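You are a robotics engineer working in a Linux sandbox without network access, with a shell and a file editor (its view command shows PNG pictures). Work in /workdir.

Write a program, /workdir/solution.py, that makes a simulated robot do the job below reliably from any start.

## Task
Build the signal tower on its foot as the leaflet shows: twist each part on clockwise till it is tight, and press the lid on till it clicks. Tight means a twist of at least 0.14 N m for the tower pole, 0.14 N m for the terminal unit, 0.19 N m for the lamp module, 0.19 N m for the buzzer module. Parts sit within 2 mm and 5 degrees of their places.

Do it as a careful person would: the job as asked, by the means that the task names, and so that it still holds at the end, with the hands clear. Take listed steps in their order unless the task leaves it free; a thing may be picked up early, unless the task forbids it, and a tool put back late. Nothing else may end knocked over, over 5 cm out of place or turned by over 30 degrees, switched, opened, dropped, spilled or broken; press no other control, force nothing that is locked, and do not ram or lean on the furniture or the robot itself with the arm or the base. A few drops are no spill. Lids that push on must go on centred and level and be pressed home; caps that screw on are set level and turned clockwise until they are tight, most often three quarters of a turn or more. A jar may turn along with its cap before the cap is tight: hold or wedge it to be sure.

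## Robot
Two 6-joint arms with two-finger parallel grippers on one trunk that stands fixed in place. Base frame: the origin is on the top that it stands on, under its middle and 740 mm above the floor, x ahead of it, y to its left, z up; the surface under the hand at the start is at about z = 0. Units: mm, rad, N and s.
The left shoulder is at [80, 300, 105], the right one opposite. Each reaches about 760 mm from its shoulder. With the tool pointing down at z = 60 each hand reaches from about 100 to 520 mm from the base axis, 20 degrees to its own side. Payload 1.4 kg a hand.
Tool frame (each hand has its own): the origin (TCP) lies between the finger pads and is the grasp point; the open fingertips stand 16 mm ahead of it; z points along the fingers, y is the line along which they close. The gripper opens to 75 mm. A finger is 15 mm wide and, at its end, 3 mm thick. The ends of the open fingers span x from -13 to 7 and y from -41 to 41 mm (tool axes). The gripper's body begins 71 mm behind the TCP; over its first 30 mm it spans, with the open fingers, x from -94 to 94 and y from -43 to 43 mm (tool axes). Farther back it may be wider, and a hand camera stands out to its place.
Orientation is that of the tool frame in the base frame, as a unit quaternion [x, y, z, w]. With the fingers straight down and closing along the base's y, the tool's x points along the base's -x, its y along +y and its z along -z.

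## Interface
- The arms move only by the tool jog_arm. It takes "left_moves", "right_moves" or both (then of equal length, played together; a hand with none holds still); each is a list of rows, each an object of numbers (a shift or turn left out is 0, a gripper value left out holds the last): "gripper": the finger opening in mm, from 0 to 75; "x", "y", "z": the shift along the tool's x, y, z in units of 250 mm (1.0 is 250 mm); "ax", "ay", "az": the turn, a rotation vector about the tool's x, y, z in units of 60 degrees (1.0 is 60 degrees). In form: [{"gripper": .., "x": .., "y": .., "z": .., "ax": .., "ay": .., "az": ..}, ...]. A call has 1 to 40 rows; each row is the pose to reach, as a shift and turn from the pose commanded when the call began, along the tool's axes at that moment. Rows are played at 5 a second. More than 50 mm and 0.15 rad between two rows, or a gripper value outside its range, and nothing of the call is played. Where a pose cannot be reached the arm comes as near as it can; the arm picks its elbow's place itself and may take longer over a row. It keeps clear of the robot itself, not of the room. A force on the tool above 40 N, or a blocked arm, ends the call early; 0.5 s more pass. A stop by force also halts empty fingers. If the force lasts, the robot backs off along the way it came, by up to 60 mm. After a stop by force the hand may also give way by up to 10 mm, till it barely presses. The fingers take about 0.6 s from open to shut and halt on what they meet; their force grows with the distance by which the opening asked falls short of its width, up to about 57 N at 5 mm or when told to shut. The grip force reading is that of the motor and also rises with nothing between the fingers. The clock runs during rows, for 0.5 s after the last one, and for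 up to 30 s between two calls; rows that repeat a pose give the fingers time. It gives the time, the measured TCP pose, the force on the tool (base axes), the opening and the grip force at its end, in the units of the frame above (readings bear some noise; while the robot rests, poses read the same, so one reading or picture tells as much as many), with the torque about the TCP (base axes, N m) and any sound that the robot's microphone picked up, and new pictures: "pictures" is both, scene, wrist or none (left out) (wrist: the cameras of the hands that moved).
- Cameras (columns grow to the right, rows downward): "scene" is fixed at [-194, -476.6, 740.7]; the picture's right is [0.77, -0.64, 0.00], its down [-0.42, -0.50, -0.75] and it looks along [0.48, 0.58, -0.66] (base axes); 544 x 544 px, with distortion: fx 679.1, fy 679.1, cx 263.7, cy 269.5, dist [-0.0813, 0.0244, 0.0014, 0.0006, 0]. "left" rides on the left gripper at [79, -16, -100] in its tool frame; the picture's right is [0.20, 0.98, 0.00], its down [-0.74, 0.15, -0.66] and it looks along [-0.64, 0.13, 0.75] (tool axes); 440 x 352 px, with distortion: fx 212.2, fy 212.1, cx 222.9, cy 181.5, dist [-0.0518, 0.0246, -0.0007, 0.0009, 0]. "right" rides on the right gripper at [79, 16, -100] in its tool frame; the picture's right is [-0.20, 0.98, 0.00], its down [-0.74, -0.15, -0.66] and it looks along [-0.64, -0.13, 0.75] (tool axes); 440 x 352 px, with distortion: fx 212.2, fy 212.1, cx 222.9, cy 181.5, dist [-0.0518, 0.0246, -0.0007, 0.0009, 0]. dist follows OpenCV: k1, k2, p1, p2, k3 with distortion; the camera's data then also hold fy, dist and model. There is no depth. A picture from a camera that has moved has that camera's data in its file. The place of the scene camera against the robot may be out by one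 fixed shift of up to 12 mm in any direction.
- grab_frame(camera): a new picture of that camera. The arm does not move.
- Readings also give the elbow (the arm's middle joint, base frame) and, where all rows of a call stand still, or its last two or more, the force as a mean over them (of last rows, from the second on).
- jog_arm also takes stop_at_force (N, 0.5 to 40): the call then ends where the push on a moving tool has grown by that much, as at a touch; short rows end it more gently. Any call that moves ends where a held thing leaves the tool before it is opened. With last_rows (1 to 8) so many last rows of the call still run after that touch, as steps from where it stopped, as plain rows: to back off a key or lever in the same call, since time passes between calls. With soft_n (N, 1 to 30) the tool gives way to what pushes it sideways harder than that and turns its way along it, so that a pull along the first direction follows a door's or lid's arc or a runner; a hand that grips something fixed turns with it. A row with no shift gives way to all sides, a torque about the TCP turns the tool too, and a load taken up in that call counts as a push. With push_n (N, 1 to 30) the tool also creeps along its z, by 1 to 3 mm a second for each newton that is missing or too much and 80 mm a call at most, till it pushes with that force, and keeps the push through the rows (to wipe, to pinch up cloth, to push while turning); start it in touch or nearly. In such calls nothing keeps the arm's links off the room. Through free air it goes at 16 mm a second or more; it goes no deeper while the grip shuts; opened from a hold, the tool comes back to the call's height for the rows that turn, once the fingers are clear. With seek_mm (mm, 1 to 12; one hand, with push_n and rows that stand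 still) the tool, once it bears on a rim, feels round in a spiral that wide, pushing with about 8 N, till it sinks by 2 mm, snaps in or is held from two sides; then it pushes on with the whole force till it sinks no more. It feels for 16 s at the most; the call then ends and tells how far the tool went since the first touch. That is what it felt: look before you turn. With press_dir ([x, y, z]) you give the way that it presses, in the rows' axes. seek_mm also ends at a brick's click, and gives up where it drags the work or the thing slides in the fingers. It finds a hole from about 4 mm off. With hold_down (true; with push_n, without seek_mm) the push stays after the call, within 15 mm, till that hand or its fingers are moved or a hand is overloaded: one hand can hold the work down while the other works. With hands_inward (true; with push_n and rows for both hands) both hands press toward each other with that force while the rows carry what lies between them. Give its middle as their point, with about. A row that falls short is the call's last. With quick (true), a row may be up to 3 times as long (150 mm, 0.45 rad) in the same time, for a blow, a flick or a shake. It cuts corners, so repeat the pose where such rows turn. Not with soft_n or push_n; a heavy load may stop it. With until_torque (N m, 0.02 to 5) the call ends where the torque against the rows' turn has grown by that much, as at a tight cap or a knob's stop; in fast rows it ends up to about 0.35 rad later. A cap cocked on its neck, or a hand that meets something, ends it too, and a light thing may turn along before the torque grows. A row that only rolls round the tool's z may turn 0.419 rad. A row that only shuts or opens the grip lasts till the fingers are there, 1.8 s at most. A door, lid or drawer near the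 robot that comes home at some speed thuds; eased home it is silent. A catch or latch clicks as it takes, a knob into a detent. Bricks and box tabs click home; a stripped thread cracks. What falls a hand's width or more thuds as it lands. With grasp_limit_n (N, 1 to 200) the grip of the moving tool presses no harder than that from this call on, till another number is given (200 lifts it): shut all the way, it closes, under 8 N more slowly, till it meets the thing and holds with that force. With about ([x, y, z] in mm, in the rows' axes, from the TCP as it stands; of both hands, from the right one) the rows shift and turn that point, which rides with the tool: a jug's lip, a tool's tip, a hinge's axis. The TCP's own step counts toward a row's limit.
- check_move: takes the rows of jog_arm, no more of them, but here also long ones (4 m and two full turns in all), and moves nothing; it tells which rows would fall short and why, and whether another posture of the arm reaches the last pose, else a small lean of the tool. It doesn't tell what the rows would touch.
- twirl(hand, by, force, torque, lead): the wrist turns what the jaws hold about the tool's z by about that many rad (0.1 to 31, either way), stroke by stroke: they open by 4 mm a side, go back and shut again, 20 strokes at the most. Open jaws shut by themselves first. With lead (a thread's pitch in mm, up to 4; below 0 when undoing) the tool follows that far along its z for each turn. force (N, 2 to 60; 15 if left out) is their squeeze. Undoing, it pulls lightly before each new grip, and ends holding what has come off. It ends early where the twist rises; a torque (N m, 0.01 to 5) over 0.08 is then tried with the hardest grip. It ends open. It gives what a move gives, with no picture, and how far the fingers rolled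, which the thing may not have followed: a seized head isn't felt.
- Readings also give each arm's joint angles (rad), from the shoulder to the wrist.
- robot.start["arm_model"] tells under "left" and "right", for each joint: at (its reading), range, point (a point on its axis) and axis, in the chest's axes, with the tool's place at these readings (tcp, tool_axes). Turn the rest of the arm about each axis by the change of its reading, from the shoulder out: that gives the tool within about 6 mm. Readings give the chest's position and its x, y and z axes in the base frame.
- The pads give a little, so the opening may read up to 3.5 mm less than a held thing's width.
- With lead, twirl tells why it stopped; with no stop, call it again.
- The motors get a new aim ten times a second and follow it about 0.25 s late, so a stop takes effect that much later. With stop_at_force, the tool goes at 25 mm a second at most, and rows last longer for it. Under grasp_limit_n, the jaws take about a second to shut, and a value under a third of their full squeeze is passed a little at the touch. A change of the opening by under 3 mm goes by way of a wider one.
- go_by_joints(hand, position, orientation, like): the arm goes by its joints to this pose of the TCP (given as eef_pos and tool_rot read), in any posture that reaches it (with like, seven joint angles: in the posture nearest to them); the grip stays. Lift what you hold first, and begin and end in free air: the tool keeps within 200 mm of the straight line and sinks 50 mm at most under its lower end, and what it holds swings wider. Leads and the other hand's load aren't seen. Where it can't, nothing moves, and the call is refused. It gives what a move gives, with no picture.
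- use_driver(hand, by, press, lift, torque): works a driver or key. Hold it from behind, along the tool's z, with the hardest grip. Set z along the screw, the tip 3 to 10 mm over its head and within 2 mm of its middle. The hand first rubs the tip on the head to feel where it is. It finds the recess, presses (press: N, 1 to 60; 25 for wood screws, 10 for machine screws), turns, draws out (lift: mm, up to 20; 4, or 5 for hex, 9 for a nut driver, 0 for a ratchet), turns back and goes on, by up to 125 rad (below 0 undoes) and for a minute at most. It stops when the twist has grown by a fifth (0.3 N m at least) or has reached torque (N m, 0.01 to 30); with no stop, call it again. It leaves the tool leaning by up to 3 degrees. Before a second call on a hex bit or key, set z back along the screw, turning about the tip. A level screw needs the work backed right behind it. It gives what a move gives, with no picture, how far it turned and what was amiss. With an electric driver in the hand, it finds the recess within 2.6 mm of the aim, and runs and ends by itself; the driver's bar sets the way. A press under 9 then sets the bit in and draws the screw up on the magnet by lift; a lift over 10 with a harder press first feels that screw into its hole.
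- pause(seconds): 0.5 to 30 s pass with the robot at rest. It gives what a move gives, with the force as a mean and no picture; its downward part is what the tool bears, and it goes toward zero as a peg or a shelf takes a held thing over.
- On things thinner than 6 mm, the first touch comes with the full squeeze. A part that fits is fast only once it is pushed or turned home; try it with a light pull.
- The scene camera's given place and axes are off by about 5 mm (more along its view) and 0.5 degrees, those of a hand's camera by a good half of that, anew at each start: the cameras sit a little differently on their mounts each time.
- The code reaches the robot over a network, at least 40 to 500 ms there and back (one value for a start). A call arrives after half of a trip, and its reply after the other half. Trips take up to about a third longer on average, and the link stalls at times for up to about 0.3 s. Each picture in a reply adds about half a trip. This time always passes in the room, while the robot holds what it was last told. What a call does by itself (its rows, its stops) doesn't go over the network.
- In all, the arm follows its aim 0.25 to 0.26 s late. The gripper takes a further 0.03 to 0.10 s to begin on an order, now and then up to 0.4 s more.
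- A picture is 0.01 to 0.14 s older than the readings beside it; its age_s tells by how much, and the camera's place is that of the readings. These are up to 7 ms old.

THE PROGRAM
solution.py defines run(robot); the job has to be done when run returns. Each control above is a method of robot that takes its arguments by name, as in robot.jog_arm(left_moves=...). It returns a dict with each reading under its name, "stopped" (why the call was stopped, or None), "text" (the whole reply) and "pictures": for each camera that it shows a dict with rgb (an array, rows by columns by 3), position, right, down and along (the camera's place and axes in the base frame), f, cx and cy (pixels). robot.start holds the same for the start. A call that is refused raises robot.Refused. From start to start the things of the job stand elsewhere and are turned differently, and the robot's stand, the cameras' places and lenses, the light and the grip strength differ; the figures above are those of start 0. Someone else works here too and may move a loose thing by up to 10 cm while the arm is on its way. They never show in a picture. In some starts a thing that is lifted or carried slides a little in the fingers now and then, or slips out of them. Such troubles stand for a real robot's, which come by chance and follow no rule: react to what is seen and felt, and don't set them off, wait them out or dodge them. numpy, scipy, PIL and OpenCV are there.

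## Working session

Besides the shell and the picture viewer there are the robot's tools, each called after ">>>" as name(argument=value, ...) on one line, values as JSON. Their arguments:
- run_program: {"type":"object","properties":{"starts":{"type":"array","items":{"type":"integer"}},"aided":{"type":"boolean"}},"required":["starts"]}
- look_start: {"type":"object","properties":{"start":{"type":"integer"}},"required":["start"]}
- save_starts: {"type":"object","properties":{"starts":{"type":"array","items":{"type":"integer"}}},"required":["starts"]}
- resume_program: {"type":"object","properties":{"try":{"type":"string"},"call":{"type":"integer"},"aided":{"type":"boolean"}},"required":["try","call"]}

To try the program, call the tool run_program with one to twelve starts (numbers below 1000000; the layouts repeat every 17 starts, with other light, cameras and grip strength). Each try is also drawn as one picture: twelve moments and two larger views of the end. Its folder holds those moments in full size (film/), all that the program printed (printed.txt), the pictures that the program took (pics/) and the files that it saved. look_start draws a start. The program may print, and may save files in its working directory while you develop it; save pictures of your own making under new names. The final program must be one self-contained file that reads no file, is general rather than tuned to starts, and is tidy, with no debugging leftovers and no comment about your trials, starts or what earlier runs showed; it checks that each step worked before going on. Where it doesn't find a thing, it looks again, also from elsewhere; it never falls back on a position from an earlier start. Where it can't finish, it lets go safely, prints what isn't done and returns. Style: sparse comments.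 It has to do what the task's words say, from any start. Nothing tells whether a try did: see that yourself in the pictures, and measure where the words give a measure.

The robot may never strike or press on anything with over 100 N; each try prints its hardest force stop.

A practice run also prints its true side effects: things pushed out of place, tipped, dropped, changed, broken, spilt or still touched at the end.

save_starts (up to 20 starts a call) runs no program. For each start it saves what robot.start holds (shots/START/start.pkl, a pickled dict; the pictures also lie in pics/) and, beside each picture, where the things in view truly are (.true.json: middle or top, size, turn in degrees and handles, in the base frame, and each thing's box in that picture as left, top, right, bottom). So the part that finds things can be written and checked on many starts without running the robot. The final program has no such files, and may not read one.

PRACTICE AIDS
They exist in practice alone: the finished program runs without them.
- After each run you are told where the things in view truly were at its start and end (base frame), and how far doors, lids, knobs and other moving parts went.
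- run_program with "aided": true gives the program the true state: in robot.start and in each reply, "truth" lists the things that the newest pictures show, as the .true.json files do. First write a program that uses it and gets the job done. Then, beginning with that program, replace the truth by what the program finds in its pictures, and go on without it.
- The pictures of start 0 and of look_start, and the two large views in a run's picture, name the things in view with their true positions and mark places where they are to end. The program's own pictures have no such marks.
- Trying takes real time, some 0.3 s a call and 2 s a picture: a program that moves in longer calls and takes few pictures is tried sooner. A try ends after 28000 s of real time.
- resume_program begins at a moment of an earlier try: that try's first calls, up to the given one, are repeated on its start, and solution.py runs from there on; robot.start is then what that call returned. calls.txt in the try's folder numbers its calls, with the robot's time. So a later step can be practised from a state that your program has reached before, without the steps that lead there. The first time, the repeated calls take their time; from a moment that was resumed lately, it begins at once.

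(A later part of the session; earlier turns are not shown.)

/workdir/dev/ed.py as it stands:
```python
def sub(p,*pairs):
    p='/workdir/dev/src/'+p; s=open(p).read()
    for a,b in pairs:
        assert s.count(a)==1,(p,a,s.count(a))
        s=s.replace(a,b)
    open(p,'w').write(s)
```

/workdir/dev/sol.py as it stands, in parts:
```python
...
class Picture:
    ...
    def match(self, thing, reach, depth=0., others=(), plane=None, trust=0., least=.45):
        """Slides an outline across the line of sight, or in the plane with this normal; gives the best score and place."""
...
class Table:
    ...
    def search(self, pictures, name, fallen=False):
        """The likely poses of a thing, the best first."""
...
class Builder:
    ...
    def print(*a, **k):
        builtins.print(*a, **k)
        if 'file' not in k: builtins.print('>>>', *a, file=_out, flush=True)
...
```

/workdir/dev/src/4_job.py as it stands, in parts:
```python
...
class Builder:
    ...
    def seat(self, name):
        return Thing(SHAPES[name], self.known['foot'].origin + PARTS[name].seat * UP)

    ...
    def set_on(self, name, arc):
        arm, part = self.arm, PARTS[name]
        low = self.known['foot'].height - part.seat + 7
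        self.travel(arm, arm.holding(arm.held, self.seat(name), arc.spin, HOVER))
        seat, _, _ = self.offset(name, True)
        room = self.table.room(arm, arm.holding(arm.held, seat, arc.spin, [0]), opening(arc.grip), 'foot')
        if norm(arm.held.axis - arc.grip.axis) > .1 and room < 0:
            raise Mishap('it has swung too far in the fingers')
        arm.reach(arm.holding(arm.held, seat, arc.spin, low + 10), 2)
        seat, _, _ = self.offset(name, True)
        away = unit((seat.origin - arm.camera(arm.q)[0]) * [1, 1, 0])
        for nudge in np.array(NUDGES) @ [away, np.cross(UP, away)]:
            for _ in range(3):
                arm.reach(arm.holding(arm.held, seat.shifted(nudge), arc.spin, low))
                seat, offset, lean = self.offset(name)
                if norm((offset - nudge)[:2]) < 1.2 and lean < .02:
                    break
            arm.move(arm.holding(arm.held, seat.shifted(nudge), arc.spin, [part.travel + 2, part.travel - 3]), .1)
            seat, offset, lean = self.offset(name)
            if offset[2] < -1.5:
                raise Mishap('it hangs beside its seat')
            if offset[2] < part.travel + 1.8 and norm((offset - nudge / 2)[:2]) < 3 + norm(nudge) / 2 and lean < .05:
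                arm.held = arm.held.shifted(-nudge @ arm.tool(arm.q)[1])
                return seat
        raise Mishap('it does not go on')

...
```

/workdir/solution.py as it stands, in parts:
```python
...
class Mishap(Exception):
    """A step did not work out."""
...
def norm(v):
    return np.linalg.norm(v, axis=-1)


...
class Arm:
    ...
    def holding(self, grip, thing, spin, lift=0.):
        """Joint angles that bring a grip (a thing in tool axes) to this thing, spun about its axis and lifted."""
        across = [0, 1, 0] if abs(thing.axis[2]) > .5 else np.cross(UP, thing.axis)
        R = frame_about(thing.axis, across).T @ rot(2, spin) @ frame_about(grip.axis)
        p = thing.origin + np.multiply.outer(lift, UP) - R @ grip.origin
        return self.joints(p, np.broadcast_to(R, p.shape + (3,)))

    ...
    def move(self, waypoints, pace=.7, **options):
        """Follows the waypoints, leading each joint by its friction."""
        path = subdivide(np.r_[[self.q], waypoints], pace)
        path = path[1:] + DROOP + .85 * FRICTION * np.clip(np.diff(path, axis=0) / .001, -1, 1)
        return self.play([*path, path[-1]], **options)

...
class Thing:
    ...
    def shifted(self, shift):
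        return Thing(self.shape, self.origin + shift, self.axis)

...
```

```bash
cd /workdir; cat dev/src/1_arm.py
```

```text
"""Builds the signal tower: finds the parts with the hand cameras, sets each on, and twists or presses it home."""
from collections import namedtuple
from contextlib import suppress

import cv2
import numpy as np
from scipy import ndimage
from scipy.spatial.distance import cdist
from scipy.spatial.transform import Rotation

UP = np.array([0., 0., 1.])


class Mishap(Exception):
    """A step did not work out."""


def rot(axis, angle):
    angle = np.asarray(angle, float)
    i, j = (axis + 1) % 3, (axis + 2) % 3
    R = np.zeros(angle.shape + (3, 3))
    R[..., axis, axis] = 1
    R[..., i, i] = R[..., j, j] = np.cos(angle)
    R[..., j, i], R[..., i, j] = np.sin(angle), -np.sin(angle)
    return R


def turn(vector):
    return Rotation.from_rotvec(vector).as_matrix()


def log_turn(R):
    return Rotation.from_matrix(R).as_rotvec()


def norm(v):
    return np.linalg.norm(v, axis=-1)


def unit(v):
    return v / (norm(v)[..., None] + 1e-12)


def wrap(angle):
    return (angle + np.pi) % (2 * np.pi) - np.pi


def ramp(x, zero, one):
    return np.clip((x - zero) / (one - zero), 0, 1)


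def frame_about(axis, near=(1e-4, 1, 0)):
    """Axes, as rows, whose z is the given direction and whose y is near the other one."""
    y = unit(np.cross(axis, np.cross(near, axis)))
    return np.array([np.cross(y, axis), y, axis])


# ---- The arms ----

# Links of the stretched-up arm, ending at shoulder, elbow, wrist pitch, wrist centre and TCP.
LINKS = np.array([[20, 0, 105], [0, 0, 264], [-60, 0, 245], [0, 0, 74], [44, 0, 166.3]])
JOINT_AXES = (2, 1, 1, 1, 0, 2)
LOWER = np.array([-2.55, -1.53, .46, -1.53, -1.53, -2.05])
UPPER = np.array([2.55, 2.05, 3.05, 1.53, 1.53, 2.05])
SAG = np.array([0, .24, .2, .3, 1., 0]) * 1e-4
# A moving joint trails its command by DROOP plus or minus FRICTION.
FRICTION = np.array([7.5, 14.5, 16, 14, 13, 11.5]) * 1e-3
DROOP = np.array([0, -1.5, -3.3, -.7, 0, 0]) * 1e-3
# Balls (x, y, z, radius) that cover the hand, in tool axes.
FINGER_BALLS = np.array([[-3, 1.5, 9, 9], [-8, 4, -8, 13], [-14, 7, -32, 19], [-12, 10, -55, 17], [-45, 10, -48, 19],
                         [-75, 10, -58, 16], [-97, 10, -62, 11]])
BODY_BALLS = np.array([[-20, 22, -80, 28], [-20, -22, -80, 28], [-68, 22, -80, 28], [-68, -22, -80, 28], [-44, 0, -110, 32],
                       [-44, 0, -160, 34], [20, 8, -118, 8], [52, 12, -115, 8], [88, 17, -110, 18]])
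FULL_GRIP = 200


def forward(q):
    """Joint frames and link ends, seen from the arm's base."""
    frames = [rot(2, q[..., 0])]
    for i in range(1, 6):
        frames.append(frames[-1] @ rot(JOINT_AXES[i], q[..., i]))
    return frames, np.cumsum([frames[i] @ link for i, link in zip((0, 1, 2, 3, 5), LINKS)], 0)


def inverse(p, R):
    wrist = p - R @ LINKS[4]
    swing = np.arctan2(wrist[..., 1], wrist[..., 0])
    M = rot(2, -swing) @ R
    pitch = np.arctan2(M[..., 0, 2], M[..., 2, 2]) % (2 * np.pi)
    out = norm(wrist[..., :2]) - LINKS[0, 0] - LINKS[3, 2] * np.sin(pitch)
    up = wrist[..., 2] - LINKS[0, 2] - LINKS[3, 2] * np.cos(pitch)
    a, b = norm(LINKS[1:3])
    bend = np.arccos(np.clip((out ** 2 + up ** 2 - a * a - b * b) / (2 * a * b), -1, 1))
    shoulder = np.arctan2(out, up) - np.arctan2(b * np.sin(bend), a + b * np.cos(bend))
    elbow = bend - np.arctan2(LINKS[2, 0], LINKS[2, 2])
    return np.stack([swing, shoulder, elbow, pitch - shoulder - elbow,
                     -np.arcsin(np.clip(M[..., 1, 2], -1, 1)), np.arctan2(M[..., 1, 0], M[..., 1, 1])], -1)


def sag(q):
    frames, ends = forward(q)
    weight = ends[4] - frames[5] @ [45, 0, 90]
    return SAG * np.stack([(np.cross(UP, weight - ends[np.clip(i - 1, 0, 3)]) * frames[i][..., k]).sum(-1)
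                           for i, k in enumerate(JOINT_AXES)], -1)


def subdivide(path, pace):
    """Splits a path of joint angles into rows of at most pace times 45 mm and 0.14 rad."""
    rows = [path[0]]
    for a, b in zip(path, path[1:]):
        frames, ends = forward(np.linspace(a, b, 9))
        turns = log_turn(frames[5][:-1].transpose(0, 2, 1) @ frames[5][1:])
        size = 8 * max(norm(np.diff(ends[4], axis=0)).max() / 45, norm(turns).max() / .14, abs(b - a).max() / 2)
        rows.extend(np.linspace(a, b, int(size / pace) + 2)[1:])
    return np.array(rows)


class Arm:
    def __init__(self, robot, side):
        self.robot, self.side = robot, side
        self.base = np.r_[np.add(robot.start['arm_model'][side]['point'][0], robot.start['chest position'])[:2], 0]
        self.inward = -np.sign(self.base[1])
        self.error = np.zeros(18)
        self.other = self.aim = self.held = self.home = self.table_colour = None
        self.heard, self.barred, self.opened = '', [], 75
        self.read(robot.start)
        frames, ends = forward(self.q)
        data = robot.start['pictures'][side]
        self.mount = ((data['position'] - self.base - ends[4]) @ frames[5],
                      turn(log_turn(frames[5].T @ np.array([data['right'], data['down'], data['along']]).T)))

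    def read(self, reply):
        self.reply = reply
        self.q = inverse(reply[self.side + '_eef_pos'] - self.base, Rotation.from_quat(reply[self.side + '_tool_rot']).as_matrix())
        self.gap = reply[self.side + '_finger_gap']
        self.torque = reply[self.side + '_torque'][2]
        self.heard += str(reply.get('heard', ''))

    def tool(self, q, error=None):
        """Where the tool truly is at these joint readings."""
        e = self.error if error is None else error
        frames, ends = forward(q + sag(q) + e[..., :6])
        lean = turn(e[..., 6:9])
        return (lean @ ends[4][..., None])[..., 0] + self.base + e[..., 9:12], lean @ frames[5]

    def camera(self, q, error=None):
        e = self.error if error is None else error
        p, R = self.tool(q, e)
        return p + (R @ (self.mount[0] + e[..., 15:])[..., None])[..., 0], R @ turn(e[..., 12:15]) @ self.mount[1]

    def joints(self, p, R):
        lean = turn(self.error[6:9])
        q = inverse((p - self.base - self.error[9:12]) @ lean, lean.T @ R) - self.error[:6]
        return q - sag(q)

    def posture(self, reach, swing, height, heading, tilt):
        """Joint angles for a TCP given around the base; swing and heading count toward the other arm."""
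        p = self.base + rot(2, swing * self.inward)[..., 0] * np.asarray(reach)[..., None] + np.multiply.outer(height, UP)
        return self.joints(p, rot(2, heading * self.inward) @ rot(1, np.pi - tilt))

    def holding(self, grip, thing, spin, lift=0.):
        """Joint angles that bring a grip (a thing in tool axes) to this thing, spun about its axis and lifted."""
        across = [0, 1, 0] if abs(thing.axis[2]) > .5 else np.cross(UP, thing.axis)
        R = frame_about(thing.axis, across).T @ rot(2, spin) @ frame_about(grip.axis)
        p = thing.origin + np.multiply.outer(lift, UP) - R @ grip.origin
        return self.joints(p, np.broadcast_to(R, p.shape + (3,)))

    def balls(self, q, gap, load=None):
        """Centres and radii of balls over the hand, its load and, as the last seven, the arm's links."""
        finger = FINGER_BALLS + [0, gap / 2, 0, 0]
        hand = np.r_[finger, finger * [1, -1, 1, 1], BODY_BALLS * [1, self.inward, 1, 1]]
        if load:
            hand = np.r_[hand, [[*load.middle, load.bulk]]]
        p, R = self.tool(q)
        frames, ends = forward(q + self.error[:6])
        forearm = [ends[1] + frames[2] @ [-60, 0, z] for z in (50, 115, 180)]
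        links = np.stack([ends[3] - 68 * frames[3][..., 0], ends[2], *forearm, ends[1], (ends[0] + 2 * ends[1]) / 3], -2)
        centres = np.concatenate([p[..., None, :] + hand[:, :3] @ np.swapaxes(R, -1, -2), links + self.base], -2)
        return centres, np.r_[hand[:, 3], 42, 45, 35, 35, 35, 45, 40]

    def set_aim(self):
        """Rows count from the pose last commanded, which is not known at the start or after a stop of either arm."""
        frames, ends = forward(self.q)
        self.aim = self.q
        with suppress(self.robot.Refused):
            self.read(self.robot.go_by_joints(hand=self.side, position=(ends[4] + self.base).tolist(),
                                              orientation=Rotation.from_matrix(frames[5]).as_quat().tolist(),
                                              like=list(map(float, self.reply[self.side + '_joint angles']))))

    def play(self, path, fingers=None, **options):
        """Commands these joint angles in turn (None stands still); tells whether a stop on torque ended it."""
        if self.aim is None:
            self.set_aim()
        path = subdivide(np.array([self.aim, *(self.aim if q is None else np.clip(q, LOWER, UPPER) for q in path)]), 1)
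        for first in range(0, len(path) - 1, 40):
            frames, ends = forward(path[first:first + 41])
            R, p = frames[5], ends[4]
            steps = np.c_[(p[1:] - p[0]) @ R[0] / 250, log_turn(R[0].T @ R[1:]) / np.radians(60)]
            rows = [dict(zip(('x', 'y', 'z', 'ax', 'ay', 'az'), step)) for step in steps.tolist()]
            if fingers is not None:
                rows[0]['gripper'] = float(fingers)
                self.opened = fingers or self.opened
            self.aim = None
            self.read(self.robot.jog_arm(**{self.side + '_moves': rows}, **options))
            stop = self.reply['stopped']
            if stop:
                self.other.aim = None
            if stop and 'torque grew' in stop:
                return True
            if stop or 'out of reach' in self.reply['text']:
                if 'held thing' not in str(stop):
                    self.barred.append(self.q)
                raise Mishap(stop or 'the arm fell short')
        self.aim = path[-1]
        return False

    def move(self, waypoints, pace=.7, **options):
        """Follows the waypoints, leading each joint by its friction."""
        path = subdivide(np.r_[[self.q], waypoints], pace)
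        path = path[1:] + DROOP + .85 * FRICTION * np.clip(np.diff(path, axis=0) / .001, -1, 1)
        return self.play([*path, path[-1]], **options)

    def reach(self, q, tolerance=.7):
        """Moves to a posture close by and creeps on until the readings agree with it."""
        self.move([q], .4)
        for _ in range(6):
            (p, R), (p_wanted, R_wanted) = self.tool(self.q), self.tool(q)
            if norm((p - p_wanted) * [1, 1, .5]) < tolerance and norm(log_turn(R @ R_wanted.T)[:2]) < .012 * tolerance:
                return
            error = q - self.q
            pulling = (self.aim - self.q - DROOP) * error > 0
            aim = np.where(pulling, self.aim + .8 * error, q + DROOP + .75 * FRICTION * np.sign(error))
            aim = np.clip(aim, q + DROOP - 2 * FRICTION, q + DROOP + 2 * FRICTION)
            self.play([np.where(abs(error) < .001, self.aim, aim)] * 2)

    def grip(self, width, force=FULL_GRIP):
        self.play([None] * 3, width, grasp_limit_n=force)

    def release(self):
        self.play([self.q])
        self.grip(self.opened)

    def look(self):
        self.play([None], pictures='wrist')
        return Picture(self, self.reply['pictures'][self.side])
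```

```bash
cd /workdir; grep -n -E "plan red|fake|slide|swung" runs/055_start48/notes.txt | cut -c1-200 | head -30; awk '/plan red lamp/{f=1} f{print; n++} n>42{exit}' runs/055_start48/notes.txt | cut -c1-200; cat dev/c6.py; ls runs/055_start48
```

```text
156:[316] plan red lamp 1.5 right [0.84 0.34 0.1 ] [ 1.11  2.01 -0.03] None
301:[614] plan red lamp 1.5 right [0.84 0.36 1.28] [1.13 2.01 0.03] None
[316] plan red lamp 1.5 right [0.84 0.34 0.1 ] [ 1.11  2.01 -0.03] None
[316] route 0.15 13.0 0.0 [13.  32.5] 1.6 1.4
[318] locate red lamp 0.65 [ 0.8 -0.2  0.3] [-0. -0. -0.] 1.0 | true [287.0, -205.0, 21.0] yaw -155.0 tilt 0
[320] locate red lamp 0.67 [-0.9 -0.2  0.5] [-0.01 -0.   -0.  ] 0.6 | true [287.0, -205.0, 21.0] yaw -155.0 tilt 0
[326] follow red lamp [0.68 0.62] [0.4 0.7 0.7] [-0.8 -0.2 -0. ] 48.8
[327] FAKE SLIDE red lamp -14 11 hand 0.84
[327] route 0.15 25.7 0.0 [35.7 25.7] 2.7 2.6
[329] follow red lamp [0.6  0.59] [-1.6  1.5 -9.6] [  6.  -12.3  -1.5] 48.8
[329] tower 0.55 [-0.1  0.3 -0.2] [-0.   0.1] [299.   62.2   0. ]
[329] follow red lamp [0.68 0.61] [-0.  -0.1  0.2] [ 0.1 -0.  -0. ] 48.8
[329] offset [-4.1  2.1 32.1] [  5.7 -11.7] | true [298.0, 69.0, 225.0] yaw -45.0 tilt 13
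[337] follow red lamp [0.65 0.59] [-0.   0.4 -0.1] [-0.2 -0.3 -0. ] 48.8
[337] tower 0.49 [ 0.  -0.1  0.2] [-0.   0.1] [299.1  62.4   0. ]
[337] follow red lamp [0.65 0.59] [-0.   0.1 -0.1] [-0.  -0.1 -0. ] 48.8
[337] offset [19.8 23.2 17.9] [-3.6 -4.2] | true [318.0, 92.0, 211.0] yaw -45.0 tilt 6
[345] follow red lamp [0.67 0.61] [-0.  -0.   0.1] [-0.  -0.1 -0. ] 48.8
[345] tower 0.5 [-1.6  0.3  1.2] [-0.2  0.2] [299.1  62.4   0. ]
[345] offset [ 9.6 10.  10.4] [-1.6 -2. ] | true [309.0, 80.0, 203.0] yaw -45.0 tilt 2
[353] follow red lamp [0.64 0.58] [ 0.1  0.  -0. ] [ 0.3 -0.1  0. ] 48.8
[353] tower 0.51 [-0.5 -1.4  0.7] [ 0.  -0.1] [299.1  62.4   0. ]
[353] offset [10.5 13.  16.5] [-1.9 -2.9] | true [309.0, 82.0, 210.0] yaw -45.0 tilt 4
[361] follow red lamp [0.65 0.59] [-0.1  0.1 -0. ] [-0.  -0.1 -0. ] 48.8
[361] tower 0.57 [-1.7 -0.1  0.1] [-0.2  0. ] [299.1  62.4   0. ]
[361] offset [ 8.7 10.2 16.7] [-2.1 -2.5] | true [308.0, 79.0, 210.0] yaw -45.0 tilt 4
[363] follow red lamp [0.61 0.55] [-0.1  0.1 -0. ] [ 0.2 -0.1  0. ] 48.8
[363] tower 0.53 [-0.6  0.5  0.2] [-0.1  0. ] [299.1  62.4   0. ]
[363] offset [4.5 5.7 7.5] [-1.6 -2.3] | true [304.0, 75.0, 201.0] yaw -45.0 tilt 3
[371] follow red lamp [0.63 0.57] [ 0.   0.1 -0.1] [-0.2 -0.1 -0. ] 48.8
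[371] tower 0.52 [ 0.3 -1.   1. ] [ 0. -0.] [299.1  62.4   0. ]
[371] offset [ 8.  11.  12.9] [-1.9 -2.3] | true [307.0, 80.0, 206.0] yaw -45.0 tilt 3
[379] follow red lamp [0.64 0.58] [ 0.   0.2 -0.1] [-0.1 -0.1 -0. ] 48.8
[379] tower 0.5 [-1.5  0.3  1.2] [-0.1  0.1] [299.1  62.4   0. ]
[379] offset [11.4 10.9 14. ] [-2.3 -2.8] | true [310.0, 80.0, 207.0] yaw -45.0 tilt 3
[387] follow red lamp [0.63 0.58] [ 0.1 -0.2  0.1] [-0.1  0.1  0. ] 48.8
[387] tower 0.59 [-0.2 -1.5 -0. ] [-0.  -0.1] [299.1  62.4   0. ]
[387] offset [11.7 15.5 15.9] [-2.8 -3. ] | true [310.0, 84.0, 209.0] yaw -45.0 tilt 4
[389] follow red lamp [0.64 0.58] [-0.2 -0.   0. ] [ 0.2 -0.   0. ] 48.8
[389] tower 0.5 [0.7 0.3 0.4] [0. 0.] [299.1  62.4   0. ]
[389] offset [1.4 3.3 7. ] [-0.5 -1.5] | true [301.0, 73.0, 200.0] yaw -45.0 tilt 1
[397] follow red lamp [0.65 0.59] [ 0.2 -0.1  0.1] [-0.1 -0.1 -0. ] 48.8
[397] tower 0.49 [-1.7  0.3  0.7] [-0.2  0. ] [299.1  62.4   0. ]
[397] offset [12.9 17.6 14.6] [-2.7 -3.4] | true [311.0, 86.0, 208.0] yaw -45.0 tilt 4
[405] follow red lamp [0.64 0.58] [-0.   0.1 -0. ] [-0.1 -0.1 -0. ] 48.8

_pick = Builder.pick
def _p(b, name, hold):
    done = b.__dict__.setdefault('_done', ['lid'])
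    rng = b.__dict__.setdefault('_rng', np.random.default_rng(int(abs(b.arm.robot.start['left_eef_pos'][0]) * 10)))
    if name in done or b.known[name].axis[2] < .9: return _pick(b, name, hold)
    for _ in range(20):
        sw, d = rng.choice([-1, 1]) * rng.uniform(.08, .28), rng.uniform(8, 14)
        grip = hold.grip.turned_to(turn([0, sw, 0]) @ hold.grip.axis); grip = grip.shifted(-d * grip.axis)
        new = b.best_pick(name, b.known[name], hold.arm, grip)
        if new.cost < 6: break
    else: return _pick(b, name, hold)
    _pick(b, name, new); done.append(name)
    note('FAKE SLIDE', name, round(np.degrees(sw)), round(d), 'hand', round(np.arcsin(-hold.grip.axis[0]), 2))
    b.arm.held = hold.grip
Builder.pick = _p
calls.txt
film
film.png
fits.pkl
log.pkl
notes.txt
pics
printed.txt
solution.py
```

```bash
cd /workdir; sed -n 284,324p dev/src/4_job.py; python3 - <<'E'
import glob,re
import numpy as np
big=[]
n=0
for f in sorted(glob.glob('runs/0[45]*/notes.txt')):
    seq=[]
    for l in open(f):
        m=re.match(r'\[(\d+)\] offset \[([^\]]*)\]',l)
        if m:
            seq.append((int(m.group(1)),np.array(m.group(2).split(),float)))
        elif re.search(r'\] (stroke|press|plan|route)',l) or l.startswith('>>>'):
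            if seq:
                n+=1
                r=[round(float(np.hypot(*o[:2])),1) for t,o in seq]
                if len(r)>4 and max(r[4:])>5: big.append((f,r[:14]))
            seq=[]
print(n)
for b in big: print(b)
E
```

```text
            self.give_up_place(name, 'it is not where it was')
        found = self.known[name] = thing.headed(sighting.fitted.axis).shifted(sighting.fitted.middle - thing.middle)
        if norm(found.middle - thing.middle) > reach / 2 + 2 or norm(found.axis - thing.axis) > .2:
            raise Mishap('it has been moved')

    def close_on(self, arm, grip):
        """Shuts the fingers, gently at first; tells whether the part is between them."""
        arm.grip(0, 12)
        arm.grip(0)
        return abs(arm.gap - width(grip) + 1) < 4

    def pick(self, name, hold):
        arm, grip = hold.arm, hold.grip
        self.travel(arm, arm.holding(grip, self.known[name], hold.spin, ABOVE), opening(grip))
        self.locate(name, 14)
        arm.move(arm.holding(grip, self.known[name], hold.spin, [ABOVE - 5, 30, 8]), .5)
        self.locate(name, 6)
        arm.reach(arm.holding(grip, self.known[name], hold.spin), 1)
        if not self.close_on(arm, grip):
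            self.give_up_place(name, 'the fingers missed it')
        self.take_up(name, arm, self.known.pop(name))
        p, R = arm.tool(arm.q)
        arm.move([arm.joints(p + lift * UP, R) for lift in (15, ABOVE)], .5)

    def take_up(self, name, arm, part):
        part = part.within(*arm.tool(arm.q))
        self.arm, arm.held = arm, part.shifted([0, -part.middle[1], 0])
        self.follow(name, arm.look())

    def follow(self, name, picture):
        """Keeps track of how the part sits in the fingers, where it may slide down and swing."""
        expected, hinge = self.arm.held.out_of(*picture.tool), picture.tool[1][:, 1]

        def fit(guess, shift, lean):
            sighting = picture.measure(guess, (), shift, lean)
            return (picture.score(sighting.fitted), sighting.fitted) if sighting else (0, guess)

        def slid(swing):
            guess = expected.shifted(-12 * expected.axis).turned_to(turn(swing * hinge) @ expected.axis)
            score, part = fit(picture.match(guess, 18, plane=hinge)[1], 1.5, .02)
            return score - .06 - .1 * abs(swing), part, part.middle - expected.middle
383
('runs/040_start2/notes.txt', [4.4, 2.9, 2.5, 2.1, 2.7, 1.7, 4.3, 2.1, 2.0, 1.9, 1.9, 3.7, 3.5, 2.4])
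('runs/040_start43/notes.txt', [4.7, 0.5, 0.4, 0.3, 1.0, 0.9, 4.2, 3.1, 3.1, 2.1, 4.4, 2.6, 3.8, 4.1])
('runs/040_start43/notes.txt', [2.4, 1.0, 0.3, 0.4, 2.3, 1.9, 0.3, 1.1, 3.4, 3.0, 3.1, 0.7, 3.7, 2.4])
('runs/040_start50/notes.txt', [4.9, 0.5, 2.0, 1.0, 1.2, 1.3, 1.2, 1.4, 1.3, 3.6, 3.8, 1.9, 8.5, 3.4])
('runs/044_start71/notes.txt', [6.2, 4.1, 0.7, 1.5, 0.9, 0.1, 0.9, 1.4, 3.1, 2.5, 2.9, 3.6, 4.7, 5.7])
('runs/044_start71/notes.txt', [1.9, 2.0, 0.2, 0.3, 1.6, 0.7, 1.2, 3.5, 2.0, 2.0, 2.4, 2.5, 2.9, 4.4])
('runs/044_start71/notes.txt', [2.9, 2.1, 1.5, 2.1, 0.2, 0.3, 1.4, 2.8, 1.8, 2.3, 0.9, 2.6, 3.2, 3.7])
('runs/049_start73/notes.txt', [3.3, 1.6, 0.9, 1.5, 1.1, 1.4, 2.1, 2.5, 2.3, 2.5, 2.1, 1.7, 5.3, 5.5])
('runs/049_start73/notes.txt', [1.7, 1.1, 2.1, 1.7, 1.6, 1.6, 1.4, 1.1, 1.5, 2.0, 2.6, 3.8, 4.2, 2.6])
('runs/049_start73/notes.txt', [3.5, 2.0, 0.8, 0.9, 1.7, 3.8, 1.0, 1.0, 2.5, 2.8, 2.1, 2.7, 3.5, 4.5])
('runs/049_start73/notes.txt', [1.5, 0.4, 0.7, 0.6, 0.5, 0.2, 3.5, 3.7, 2.6, 2.4, 4.4, 4.3, 3.3, 4.9])
('runs/055_start123/notes.txt', [1.8, 0.5, 0.1, 0.5, 0.8, 0.9, 2.9, 3.6, 1.6, 1.6, 3.0, 3.4, 4.5, 4.1])
('runs/055_start48/notes.txt', [4.6, 30.5, 13.9, 16.7, 13.4, 7.3, 13.6, 15.8, 19.4, 3.6, 21.8, 18.5, 21.7, 6.3])
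```

```bash
cd /workdir/dev; python3 - <<'E'
from ed import sub
sub('4_job.py',("""                    break
            arm.move(arm.holding(arm.held, seat.shifted(nudge), arc.spin, [part.travel + 2""","""                    break
            if norm((offset - nudge)[:2]) > 6:
                raise Mishap('the arm cannot bring it over its seat')
            arm.move(arm.holding(arm.held, seat.shifted(nudge), arc.spin, [part.travel + 2"""))
E
cd ..; python3 dev/build.py final; grep -nE "note\(|truth|pickle|open\(" solution.py; python3 -m py_compile solution.py && python3 -m pyflakes solution.py 2>/dev/null; cp solution.py dev/final_v4.py; rm -rf dev/src_v4; cp -r dev/src dev/src_v4; diff dev/final_v3.py solution.py
```

```text
308a309,311
>     def turned_to(self, axis):
>         return Thing(self.shape, self.middle - axis * self.height / 2, axis)
> 
311,312c314
<         axis = np.r_[unit(direction[:2]) * norm(self.axis[:2]), self.axis[2]]
<         return Thing(self.shape, self.middle - axis * self.height / 2, axis)
---
>         return self.turned_to(np.r_[unit(direction[:2]) * norm(self.axis[:2]), self.axis[2]])
877a880
> SWINGS = np.linspace(-.4, .4, 21)
1164,1172c1167,1183
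<         """Keeps track of how the part sits in the fingers."""
<         expected = self.arm.held.out_of(*picture.tool)
<         _, slid = picture.match(expected.shifted(-12 * expected.axis), 18, plane=picture.tool[1][:, 1])
<         fits = [picture.measure(expected, (), 1, .012), picture.measure(slid, (), 1.5, .02)]
<         slide = slid.origin - expected.origin
<         doubt = .06 + .01 * max(norm(slide[:2]) + .5 * slide[2], 0)
<         scores = [picture.score(fit.fitted) - bias if fit else 0 for fit, bias in zip(fits, (0, doubt))]
<         part = max(scores) > .2 and fits[np.argmax(scores)].fitted
<         if not part:
---
>         """Keeps track of how the part sits in the fingers, where it may slide down and swing."""
>         expected, hinge = self.arm.held.out_of(*picture.tool), picture.tool[1][:, 1]
> 
>         def fit(guess, shift, lean):
>             sighting = picture.measure(guess, (), shift, lean)
>             return (picture.score(sighting.fitted), sighting.fitted) if sighting else (0, guess)
> 
>         def slid(swing):
>             guess = expected.shifted(-12 * expected.axis).turned_to(turn(swing * hinge) @ expected.axis)
>             score, part = fit(picture.match(guess, 18, plane=hinge)[1], 1.5, .02)
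>             return score - .06 - .1 * abs(swing), part, part.middle - expected.middle
> 
>         score, part = fit(expected, 1, .012)
>         slid_score, _, slide = slid(0)
>         if slid_score - .01 * max(norm(slide[:2]) + .5 * slide[2], 0) > score:
>             score, part, _ = max(map(slid, SWINGS), key=lambda found: found[0] - .02 * norm(found[2][:2]))
>         if score < .2:
1280a1292,1294
>         room = self.table.room(arm, arm.holding(arm.held, seat, arc.spin, [0]), opening(arc.grip), 'foot')
>         if norm(arm.held.axis - arc.grip.axis) > .1 and room < 0:
>             raise Mishap('it has swung too far in the fingers')
1289a1304,1305
>             if norm((offset - nudge)[:2]) > 6:
>                 raise Mishap('the arm cannot bring it over its seat')
1291a1308,1309
>             if offset[2] < -1.5:
>                 raise Mishap('it hangs beside its seat')
```

>>> run_program(starts=[126,127,128,129,130,131,132,133,134,135,136,137])

```text
start 126: the program ran to its end; ended at 892 s after 402 calls; force stops 0; side effects: none; picture: runs/056_start126/film.png
truly, at the start (base frame, mm): tower pole middle [420.0, -118.0, 30.0], turned 174.0 degrees; terminal unit middle [127.0, 148.0, 21.0], turned -41.0 degrees; lamp module middle [353.0, -83.0, 21.0], turned 7.0 degrees; lamp module middle [297.0, 283.0, 21.0], turned 129.0 degrees; lamp module middle [178.0, -146.0, 21.0], turned 45.0 degrees; buzzer module middle [249.0, 28.0, 21.0], turned 67.0 degrees; tower lid middle [210.0, 126.0, 8.0], turned 88.0 degrees; small maze ring middle [456.0, -311.0, 9.0], turned -30.0 degrees; leaflet middle [510.0, 206.0, 133.0], turned -90.0 degrees; brass nut middle [445.0, -450.0, 8.0], turned -90.0 degrees; clear cover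 middle [295.0, -430.0, 22.0], turned -70.0 degrees; cover rest middle [295.0, -430.0, 6.0], turned -90.0 degrees; ring binder middle [530.0, 620.0, 159.0], turned -90.0 degrees; leaflet middle [591.0, -680.0, 133.0], turned -90.0 degrees
truly, at the end (base frame, mm): lamp module middle [300.0, 120.0, 122.0], turned -22.0 degrees; lamp module middle [300.0, 120.0, 158.0], turned 59.0 degrees; lamp module middle [300.0, 120.0, 194.0], turned 50.0 degrees; buzzer module middle [300.0, 120.0, 230.0], turned -1.0 degrees; tower lid middle [300.0, 120.0, 254.0], turned 103.0 degrees; clear cover middle [295.0, -430.0, 22.0], turned -70.0 degrees; cover rest middle [295.0, -430.0, 6.0], turned -90.0 degrees; small maze ring middle [456.0, -311.0, 9.0], turned -30.0 degrees; brass nut middle [445.0, -450.0, 8.0], turned -90.0 degrees; leaflet middle [510.0, 206.0, 133.0], turned -90.0 degrees; ring binder middle [530.0, 620.0, 159.0], turned -90.0 degrees
The tower is built.

start 127: the program ran to its end; ended at 752 s after 359 calls; force stops 0; side effects: none; picture: runs/056_start127/film.png
truly, at the start (base frame, mm): tower pole middle [146.0, -43.0, 30.0], turned -86.0 degrees; terminal unit middle [330.0, 218.0, 21.0], turned 45.0 degrees; lamp module middle [235.0, -336.0, 21.0], turned -1.0 degrees; lamp module middle [307.0, 57.0, 21.0], turned -26.0 degrees; lamp module middle [302.0, -188.0, 21.0], turned -13.0 degrees; buzzer module middle [23.0, 104.0, 21.0], turned -36.0 degrees; tower lid middle [207.0, -137.0, 8.0], turned 108.0 degrees; ring binder middle [480.0, 470.0, 159.0], turned -90.0 degrees; small maze ring middle [406.0, -461.0, 9.0], turned -30.0 degrees; leaflet middle [522.0, 1.0, 133.0], turned -91.0 degrees; clear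 cover middle [245.0, -580.0, 22.0], turned -70.0 degrees; cover rest middle [245.0, -580.0, 6.0], turned -90.0 degrees
truly, at the end (base frame, mm): terminal unit middle [250.0, -30.0, 85.0], turned 82.0 degrees; lamp module middle [250.0, -30.0, 122.0], turned 74.0 degrees; lamp module middle [250.0, -30.0, 158.0], turned -61.0 degrees; lamp module middle [250.0, -30.0, 194.0], turned -21.0 degrees; buzzer module middle [250.0, -30.0, 230.0], turned -60.0 degrees; tower lid middle [250.0, -30.0, 254.0], turned 91.0 degrees; clear cover middle [245.0, -580.0, 22.0], turned -70.0 degrees; cover rest middle [245.0, -580.0, 6.0], turned -90.0 degrees; small maze ring middle [406.0, -461.0, 9.0], turned -30.0 degrees; ring binder middle [480.0, 470.0, 159.0], turned -90.0 degrees; brass nut middle [395.0, -600.0, 8.0], turned -90.0 degrees
The tower is built.

start 128: the program ran to its end; ended at 833 s after 413 calls; force stops 0; side effects: none; picture: runs/056_start128/film.png
truly, at the start (base frame, mm): tower pole middle [194.0, 66.0, 30.0], turned 78.0 degrees; terminal unit middle [332.0, 281.0, 21.0], turned 12.0 degrees; lamp module middle [361.0, 134.0, 21.0], turned 136.0 degrees; lamp module middle [292.0, 39.0, 21.0], turned -173.0 degrees; lamp module middle [417.0, -21.0, 21.0], turned 50.0 degrees; buzzer module middle [216.0, 319.0, 21.0], turned -18.0 degrees; tower lid middle [412.0, -106.0, 8.0], turned 68.0 degrees; small maze ring middle [456.0, -311.0, 9.0], turned -30.0 degrees; brass nut middle [445.0, -450.0, 8.0], turned -90.0 degrees; clear cover middle [295.0, -430.0, 22.0], turned -70.0 degrees; cover rest middle [295.0, -430.0, 6.0], turned -90.0 degrees; leaflet middle [575.0, 70.0, 133.0], turned -88.0 degrees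; ring binder middle [530.0, 620.0, 159.0], turned -90.0 degrees; leaflet middle [591.0, -680.0, 133.0], turned -90.0 degrees
truly, at the end (base frame, mm): tower pole middle [300.0, 120.0, 44.0], turned -138.0 degrees; terminal unit middle [300.0, 120.0, 85.0], turned 46.0 degrees; lamp module middle [300.0, 120.0, 122.0], turned -3.0 degrees; lamp module middle [300.0, 120.0, 158.0], turned 164.0 degrees; lamp module middle [300.0, 120.0, 194.0], turned 42.0 degrees; buzzer module middle [300.0, 120.0, 230.0], turned -165.0 degrees; tower lid middle [300.0, 120.0, 254.0], turned 99.0 degrees; clear cover middle [295.0, -430.0, 22.0], turned -70.0 degrees; cover rest middle [295.0, -430.0, 6.0], turned -90.0 degrees; small maze ring middle [456.0, -311.0, 9.0], turned -30.0 degrees; brass nut middle [445.0, -450.0, 8.0], turned -90.0 degrees; ring binder middle [530.0, 620.0, 159.0], turned -90.0 degrees
amber lamp: it is not where it was
The tower is built.

start 129: the program ran to its end; ended at 718 s after 374 calls; force stops 0; side effects: none; picture: runs/056_start129/film.png
truly, at the start (base frame, mm): tower pole middle [394.0, 7.0, 30.0], turned 96.0 degrees; terminal unit middle [50.0, 99.0, 21.0], turned 82.0 degrees; lamp module middle [249.0, -44.0, 21.0], turned 174.0 degrees; lamp module middle [166.0, -3.0, 21.0], turned 13.0 degrees; lamp module middle [220.0, -145.0, 21.0], turned 150.0 degrees; buzzer module middle [270.0, 153.0, 21.0], turned 157.0 degrees; tower lid middle [255.0, -282.0, 8.0], turned -173.0 degrees; small maze ring middle [406.0, -361.0, 9.0], turned -30.0 degrees; brass nut middle [395.0, -500.0, 8.0], turned -90.0 degrees; clear cover middle [245.0, -480.0, 22.0], turned -70.0 degrees; cover rest middle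 [245.0, -480.0, 6.0], turned -90.0 degrees; ring binder middle [480.0, 570.0, 159.0], turned -90.0 degrees; leaflet middle [525.0, 19.0, 133.0], turned -91.0 degrees
truly, at the end (base frame, mm): tower pole middle [250.0, 70.0, 44.0], turned 127.0 degrees; lamp module middle [250.0, 70.0, 122.0], turned 161.0 degrees; lamp module middle [250.0, 70.0, 158.0], turned -30.0 degrees; lamp module middle [250.0, 70.0, 194.0], turned 138.0 degrees; buzzer module middle [250.0, 70.0, 230.0], turned 137.0 degrees; tower lid middle [250.0, 70.0, 254.0], turned -76.0 degrees; clear cover middle [245.0, -480.0, 22.0], turned -70.0 degrees; cover rest middle [245.0, -480.0, 6.0], turned -90.0 degrees; small maze ring middle [406.0, -361.0, 9.0], turned -30.0 degrees; brass nut middle [395.0, -500.0, 8.0], turned -90.0 degrees; ring binder middle [480.0, 570.0, 159.0], turned -90.0 degrees
The tower is built.

start 130: the program ran to its end; ended at 731 s after 344 calls; force stops 0; side effects: none; picture: runs/056_start130/film.png
truly, at the start (base frame, mm): tower pole middle [185.0, -382.0, 30.0], turned -65.0 degrees; terminal unit middle [96.0, 3.0, 21.0], turned -155.0 degrees; lamp module middle [366.0, -81.0, 21.0], turned -137.0 degrees; lamp module middle [227.0, 58.0, 21.0], turned -22.0 degrees; lamp module middle [397.0, -261.0, 21.0], turned 137.0 degrees; buzzer module middle [195.0, -182.0, 21.0], turned 137.0 degrees; tower lid middle [407.0, -166.0, 8.0], turned -67.0 degrees; leaflet middle [567.0, -199.0, 133.0], turned -90.0 degrees; ring binder middle [530.0, 320.0, 159.0], turned -90.0 degrees; small maze ring middle [456.0, -611.0, 9.0], turned -30.0 degrees
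truly, at the end (base frame, mm): tower pole middle [300.0, -180.0, 44.0], turned 154.0 degrees; terminal unit middle [300.0, -180.0, 85.0], turned 19.0 degrees; lamp module middle [300.0, -180.0, 122.0], turned -173.0 degrees; lamp module middle [300.0, -180.0, 158.0], turned -90.0 degrees; lamp module middle [300.0, -180.0, 194.0], turned 125.0 degrees; buzzer module middle [300.0, -180.0, 230.0], turned 124.0 degrees; tower lid middle [300.0, -180.0, 254.0], turned 21.0 degrees; ring binder middle [530.0, 320.0, 159.0], turned -90.0 degrees; small maze ring middle [456.0, -611.0, 9.0], turned -30.0 degrees; leaflet middle [567.0, -199.0, 133.0], turned -90.0 degrees; clear cover middle [295.0, -730.0, 22.0], turned -70.0 degrees; cover rest middle [295.0, -730.0, 6.0], turned -90.0 degrees
The tower is built.

start 131: the program ran to its end; ended at 681 s after 371 calls; force stops 0; side effects: none; picture: runs/056_start131/film.png
truly, at the start (base frame, mm): tower pole middle [326.0, 55.0, 30.0], turned 169.0 degrees; terminal unit middle [269.0, 1.0, 21.0], turned -92.0 degrees; lamp module middle [422.0, -160.0, 21.0], turned -55.0 degrees; lamp module middle [314.0, 345.0, 21.0], turned -124.0 degrees; lamp module middle [281.0, -108.0, 21.0], turned -172.0 degrees; buzzer module middle [397.0, 126.0, 21.0], turned 138.0 degrees; tower lid middle [368.0, -19.0, 8.0], turned -24.0 degrees; small maze ring middle [456.0, -311.0, 9.0], turned -30.0 degrees; brass nut middle [445.0, -450.0, 8.0], turned -90.0 degrees; clear cover middle [295.0, -430.0, 22.0], turned -70.0 degrees; cover rest middle [295.0, -430.0, 6.0], turned -90.0 degrees; leaflet middle [569.0, 120.0, 133.0], turned -90.0 degrees; ring binder middle [530.0, 620.0, 159.0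], turned -90.0 degrees; leaflet middle [591.0, -680.0, 133.0], turned -90.0 degrees
truly, at the end (base frame, mm): tower pole middle [300.0, 120.0, 44.0], turned -86.0 degrees; terminal unit middle [300.0, 120.0, 85.0], turned 38.0 degrees; lamp module middle [300.0, 120.0, 122.0], turned -49.0 degrees; lamp module middle [300.0, 120.0, 158.0], turned 156.0 degrees; lamp module middle [300.0, 120.0, 194.0], turned 178.0 degrees; buzzer module middle [300.0, 120.0, 230.0], turned 132.0 degrees; tower lid middle [300.0, 120.0, 254.0], turned -9.0 degrees; clear cover middle [295.0, -430.0, 22.0], turned -70.0 degrees; cover rest middle [295.0, -430.0, 6.0], turned -90.0 degrees; small maze ring middle [456.0, -311.0, 9.0], turned -30.0 degrees; brass nut middle [445.0, -450.0, 8.0], turned -90.0 degrees; leaflet middle [569.0, 120.0, 133.0], turned -90.0 degrees
The tower is built.

start 132: the program ran to its end; ended at 840 s after 416 calls; force stops 0; side effects: none; picture: runs/056_start132/film.png
truly, at the start (base frame, mm): tower pole middle [256.0, -258.0, 30.0], turned 128.0 degrees; terminal unit middle [393.0, 217.0, 21.0], turned 178.0 degrees; lamp module middle [381.0, 127.0, 21.0], turned 115.0 degrees; lamp module middle [127.0, 171.0, 21.0], turned 93.0 degrees; lamp module middle [278.0, -73.0, 21.0], turned 179.0 degrees; buzzer module middle [276.0, 176.0, 21.0], turned -126.0 degrees; tower lid middle [405.0, -157.0, 8.0], turned 73.0 degrees; small maze ring middle [456.0, -411.0, 9.0], turned -30.0 degrees; ring binder middle [530.0, 520.0, 159.0], turned -90.0 degrees; clear cover middle [295.0, -530.0, 22.0], turned -70.0 degrees; cover rest middle [295.0, -530.0, 6.0], turned -90.0 degrees; brass nut middle [445.0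, -550.0, 8.0], turned -90.0 degrees; leaflet middle [564.0, 7.0, 133.0], turned -88.0 degrees
truly, at the end (base frame, mm): tower pole middle [300.0, 20.0, 44.0], turned -54.0 degrees; terminal unit middle [300.0, 20.0, 85.0], turned -113.0 degrees; lamp module middle [300.0, 20.0, 122.0], turned 105.0 degrees; lamp module middle [300.0, 20.0, 158.0], turned -12.0 degrees; lamp module middle [300.0, 20.0, 194.0], turned 152.0 degrees; buzzer module middle [300.0, 20.0, 230.0], turned -171.0 degrees; tower lid middle [300.0, 20.0, 254.0], turned 106.0 degrees; clear cover middle [295.0, -530.0, 22.0], turned -70.0 degrees; cover rest middle [295.0, -530.0, 6.0], turned -90.0 degrees; small maze ring middle [456.0, -411.0, 9.0], turned -30.0 degrees; brass nut middle [445.0, -550.0, 8.0], turned -90.0 degrees
The tower is built.

start 133: the program ran to its end; ended at 790 s after 404 calls; force stops 0; side effects: none; picture: runs/056_start133/film.png
truly, at the start (base frame, mm): tower pole middle [363.0, -127.0, 30.0], turned -150.0 degrees; terminal unit middle [390.0, 366.0, 21.0], turned -40.0 degrees; lamp module middle [228.0, -30.0, 21.0], turned 115.0 degrees; lamp module middle [154.0, 209.0, 21.0], turned -171.0 degrees; lamp module middle [287.0, -205.0, 21.0], turned -155.0 degrees; buzzer module middle [366.0, 186.0, 21.0], turned 161.0 degrees; tower lid middle [370.0, -10.0, 8.0], turned 137.0 degrees; small maze ring middle [456.0, -361.0, 9.0], turned -30.0 degrees; clear cover middle [295.0, -480.0, 22.0], turned -70.0 degrees; brass nut middle [445.0, -500.0, 8.0], turned -90.0 degrees; cover rest middle [295.0, -480.0, 6.0], turned -90.0 degrees; leaflet middle [581.0, 68.0, 133.0], turned -91.0 degrees; ring binder middle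 [530.0, 570.0, 159.0], turned -90.0 degrees
truly, at the end (base frame, mm): tower pole middle [300.0, 70.0, 44.0], turned -37.0 degrees; terminal unit middle [300.0, 70.0, 85.0], turned -17.0 degrees; lamp module middle [300.0, 70.0, 122.0], turned 85.0 degrees; lamp module middle [300.0, 70.0, 158.0], turned 70.0 degrees; lamp module middle [300.0, 70.0, 194.0], turned -135.0 degrees; buzzer module middle [300.0, 70.0, 230.0], turned 97.0 degrees; tower lid middle [300.0, 70.0, 254.0], turned 155.0 degrees; clear cover middle [295.0, -480.0, 22.0], turned -70.0 degrees; cover rest middle [295.0, -480.0, 6.0], turned -90.0 degrees; small maze ring middle [456.0, -361.0, 9.0], turned -30.0 degrees; brass nut middle [445.0, -500.0, 8.0], turned -90.0 degrees; ring binder middle [530.0, 570.0, 159.0], turned -90.0 degrees
The tower is built.

start 134: the program ran to its end; ended at 840 s after 374 calls; force stops 0; side effects: none; picture: runs/056_start134/film.png
truly, at the start (base frame, mm): tower pole middle [225.0, -207.0, 30.0], turned 63.0 degrees; terminal unit middle [391.0, -9.0, 21.0], turned -109.0 degrees; lamp module middle [288.0, -70.0, 21.0], turned -156.0 degrees; lamp module middle [335.0, 154.0, 21.0], turned 4.0 degrees; lamp module middle [145.0, 91.0, 21.0], turned 12.0 degrees; buzzer module middle [156.0, -10.0, 21.0], turned -73.0 degrees; tower lid middle [338.0, 231.0, 8.0], turned -1.0 degrees; small maze ring middle [456.0, -411.0, 9.0], turned -30.0 degrees; ring binder middle [530.0, 520.0, 159.0], turned -90.0 degrees; clear cover middle [295.0, -530.0, 22.0], turned -70.0 degrees; cover rest middle [295.0, -530.0, 6.0], turned -90.0 degrees; brass nut middle [445.0, -550.0, 8.0], turned -90.0 degrees; leaflet middle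 [576.0, 35.0, 133.0], turned -92.0 degrees
truly, at the end (base frame, mm): tower pole middle [300.0, 20.0, 44.0], turned -139.0 degrees; terminal unit middle [300.0, 20.0, 85.0], turned -29.0 degrees; lamp module middle [300.0, 20.0, 122.0], turned -180.0 degrees; lamp module middle [300.0, 20.0, 158.0], turned -32.0 degrees; lamp module middle [300.0, 20.0, 194.0], turned -40.0 degrees; buzzer module middle [300.0, 20.0, 230.0], turned -88.0 degrees; tower lid middle [300.0, 20.0, 254.0], turned -39.0 degrees; clear cover middle [295.0, -530.0, 22.0], turned -70.0 degrees; cover rest middle [295.0, -530.0, 6.0], turned -90.0 degrees; small maze ring middle [456.0, -411.0, 9.0], turned -30.0 degrees; brass nut middle [445.0, -550.0, 8.0], turned -90.0 degrees; ring binder middle [530.0, 520.0, 159.0], turned -90.0 degrees
The tower is built.

start 135: the program ran to its end; ended at 733 s after 373 calls; force stops 0; side effects: none; picture: runs/056_start135/film.png
truly, at the start (base frame, mm): tower pole middle [309.0, 271.0, 30.0], turned -173.0 degrees; terminal unit middle [404.0, 271.0, 21.0], turned 64.0 degrees; lamp module middle [208.0, -62.0, 21.0], turned 54.0 degrees; lamp module middle [169.0, 83.0, 21.0], turned -54.0 degrees; lamp module middle [265.0, -182.0, 21.0], turned -160.0 degrees; buzzer module middle [382.0, 13.0, 21.0], turned -17.0 degrees; tower lid middle [306.0, -26.0, 8.0], turned -171.0 degrees; small maze ring middle [456.0, -311.0, 9.0], turned -30.0 degrees; leaflet middle [578.0, 209.0, 133.0], turned -91.0 degrees; brass nut middle [445.0, -450.0, 8.0], turned -90.0 degrees; clear cover middle [295.0, -430.0, 22.0], turned -70.0 degrees; cover rest middle [295.0, -430.0, 6.0], turned -90.0 degrees; ring binder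 middle [530.0, 620.0, 159.0], turned -90.0 degrees; leaflet middle [591.0, -680.0, 133.0], turned -90.0 degrees
truly, at the end (base frame, mm): tower pole middle [300.0, 120.0, 44.0], turned -90.0 degrees; terminal unit middle [300.0, 120.0, 85.0], turned 113.0 degrees; lamp module middle [300.0, 120.0, 122.0], turned 26.0 degrees; lamp module middle [300.0, 120.0, 158.0], turned -99.0 degrees; lamp module middle [300.0, 120.0, 194.0], turned -142.0 degrees; buzzer module middle [300.0, 120.0, 230.0], turned -105.0 degrees; tower lid middle [300.0, 120.0, 254.0], turned -159.0 degrees; clear cover middle [295.0, -430.0, 22.0], turned -70.0 degrees; cover rest middle [295.0, -430.0, 6.0], turned -90.0 degrees; small maze ring middle [456.0, -311.0, 9.0], turned -30.0 degrees; brass nut middle [445.0, -450.0, 8.0], turned -90.0 degrees; leaflet middle [578.0, 209.0, 133.0], turned -91.0 degrees; ring binder middle [530.0, 620.0, 159.0], turned -90.0 degrees
The tower is built.

start 136: the program ran to its end; ended at 748 s after 395 calls; force stops 0; side effects: none; picture: runs/056_start136/film.png
truly, at the start (base frame, mm): tower pole middle [246.0, 40.0, 30.0], turned 21.0 degrees; terminal unit middle [174.0, 167.0, 21.0], turned 10.0 degrees; lamp module middle [388.0, -105.0, 21.0], turned -7.0 degrees; lamp module middle [374.0, 284.0, 21.0], turned -103.0 degrees; lamp module middle [191.0, -132.0, 21.0], turned 40.0 degrees; buzzer module middle [374.0, 54.0, 21.0], turned -136.0 degrees; tower lid middle [173.0, 64.0, 8.0], turned 167.0 degrees; small maze ring middle [456.0, -311.0, 9.0], turned -30.0 degrees; brass nut middle [445.0, -450.0, 8.0], turned -90.0 degrees; clear cover middle [295.0, -430.0, 22.0], turned -70.0 degrees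; cover rest middle [295.0, -430.0, 6.0], turned -90.0 degrees; leaflet middle [569.0, 120.0, 133.0], turned -90.0 degrees; ring binder middle [530.0, 620.0, 159.0], turned -90.0 degrees; leaflet middle [591.0, -680.0, 133.0], turned -90.0 degrees
truly, at the end (base frame, mm): tower pole middle [300.0, 120.0, 44.0], turned 149.0 degrees; terminal unit middle [300.0, 120.0, 85.0], turned 116.0 degrees; lamp module middle [300.0, 120.0, 122.0], turned -28.0 degrees; lamp module middle [300.0, 120.0, 158.0], turned -172.0 degrees; lamp module middle [300.0, 120.0, 194.0], turned 41.0 degrees; buzzer module middle [300.0, 120.0, 230.0], turned 144.0 degrees; tower lid middle [300.0, 120.0, 254.0], turned 153.0 degrees; clear cover middle [295.0, -430.0, 22.0], turned -70.0 degrees; cover rest middle [295.0, -430.0, 6.0], turned -90.0 degrees; small maze ring middle [456.0, -311.0, 9.0], turned -30.0 degrees; ring binder middle [530.0, 620.0, 159.0], turned -90.0 degrees; leaflet middle [569.0, 120.0, 133.0], turned -90.0 degrees
green lamp: it is not where it was
The tower is built.

start 137: the program ran to its end; ended at 966 s after 461 calls; force stops 0; side effects: none; picture: runs/056_start137/film.png
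truly, at the start (base frame, mm): tower pole middle [295.0, 113.0, 30.0], turned 90.0 degrees; terminal unit middle [399.0, 113.0, 21.0], turned -137.0 degrees; lamp module middle [381.0, -103.0, 21.0], turned 7.0 degrees; lamp module middle [307.0, 273.0, 21.0], turned -107.0 degrees; lamp module middle [176.0, -68.0, 21.0], turned 80.0 degrees; buzzer module middle [296.0, 17.0, 21.0], turned -41.0 degrees; tower lid middle [278.0, -200.0, 8.0], turned 53.0 degrees; ring binder middle [530.0, 420.0, 159.0], turned -90.0 degrees; leaflet middle [569.0, -128.0, 133.0], turned -86.0 degrees; small maze ring middle [456.0, -511.0, 9.0], turned -30.0 degrees; clear cover middle [295.0, -630.0, 22.0], turned -70.0 degrees; cover rest middle [295.0, -630.0, 6.0], turned -90.0 degrees
truly, at the end (base frame, mm): tower pole middle [300.0, -80.0, 44.0], turned -179.0 degrees; terminal unit middle [300.0, -80.0, 85.0], turned -20.0 degrees; lamp module middle [300.0, -80.0, 122.0], turned 57.0 degrees; lamp module middle [300.0, -80.0, 158.0], turned -167.0 degrees; lamp module middle [300.0, -80.0, 194.0], turned 46.0 degrees; buzzer module middle [300.0, -80.0, 230.0], turned -93.0 degrees; tower lid middle [300.0, -80.0, 254.0], turned 54.0 degrees; clear cover middle [295.0, -630.0, 22.0], turned -70.0 degrees; cover rest middle [295.0, -630.0, 6.0], turned -90.0 degrees; small maze ring middle [456.0, -511.0, 9.0], turned -30.0 degrees; brass nut middle [445.0, -650.0, 8.0], turned -90.0 degrees; leaflet middle [569.0, -128.0, 133.0], turned -86.0 degrees
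terminal unit: it is not where it was
The tower is built.
```

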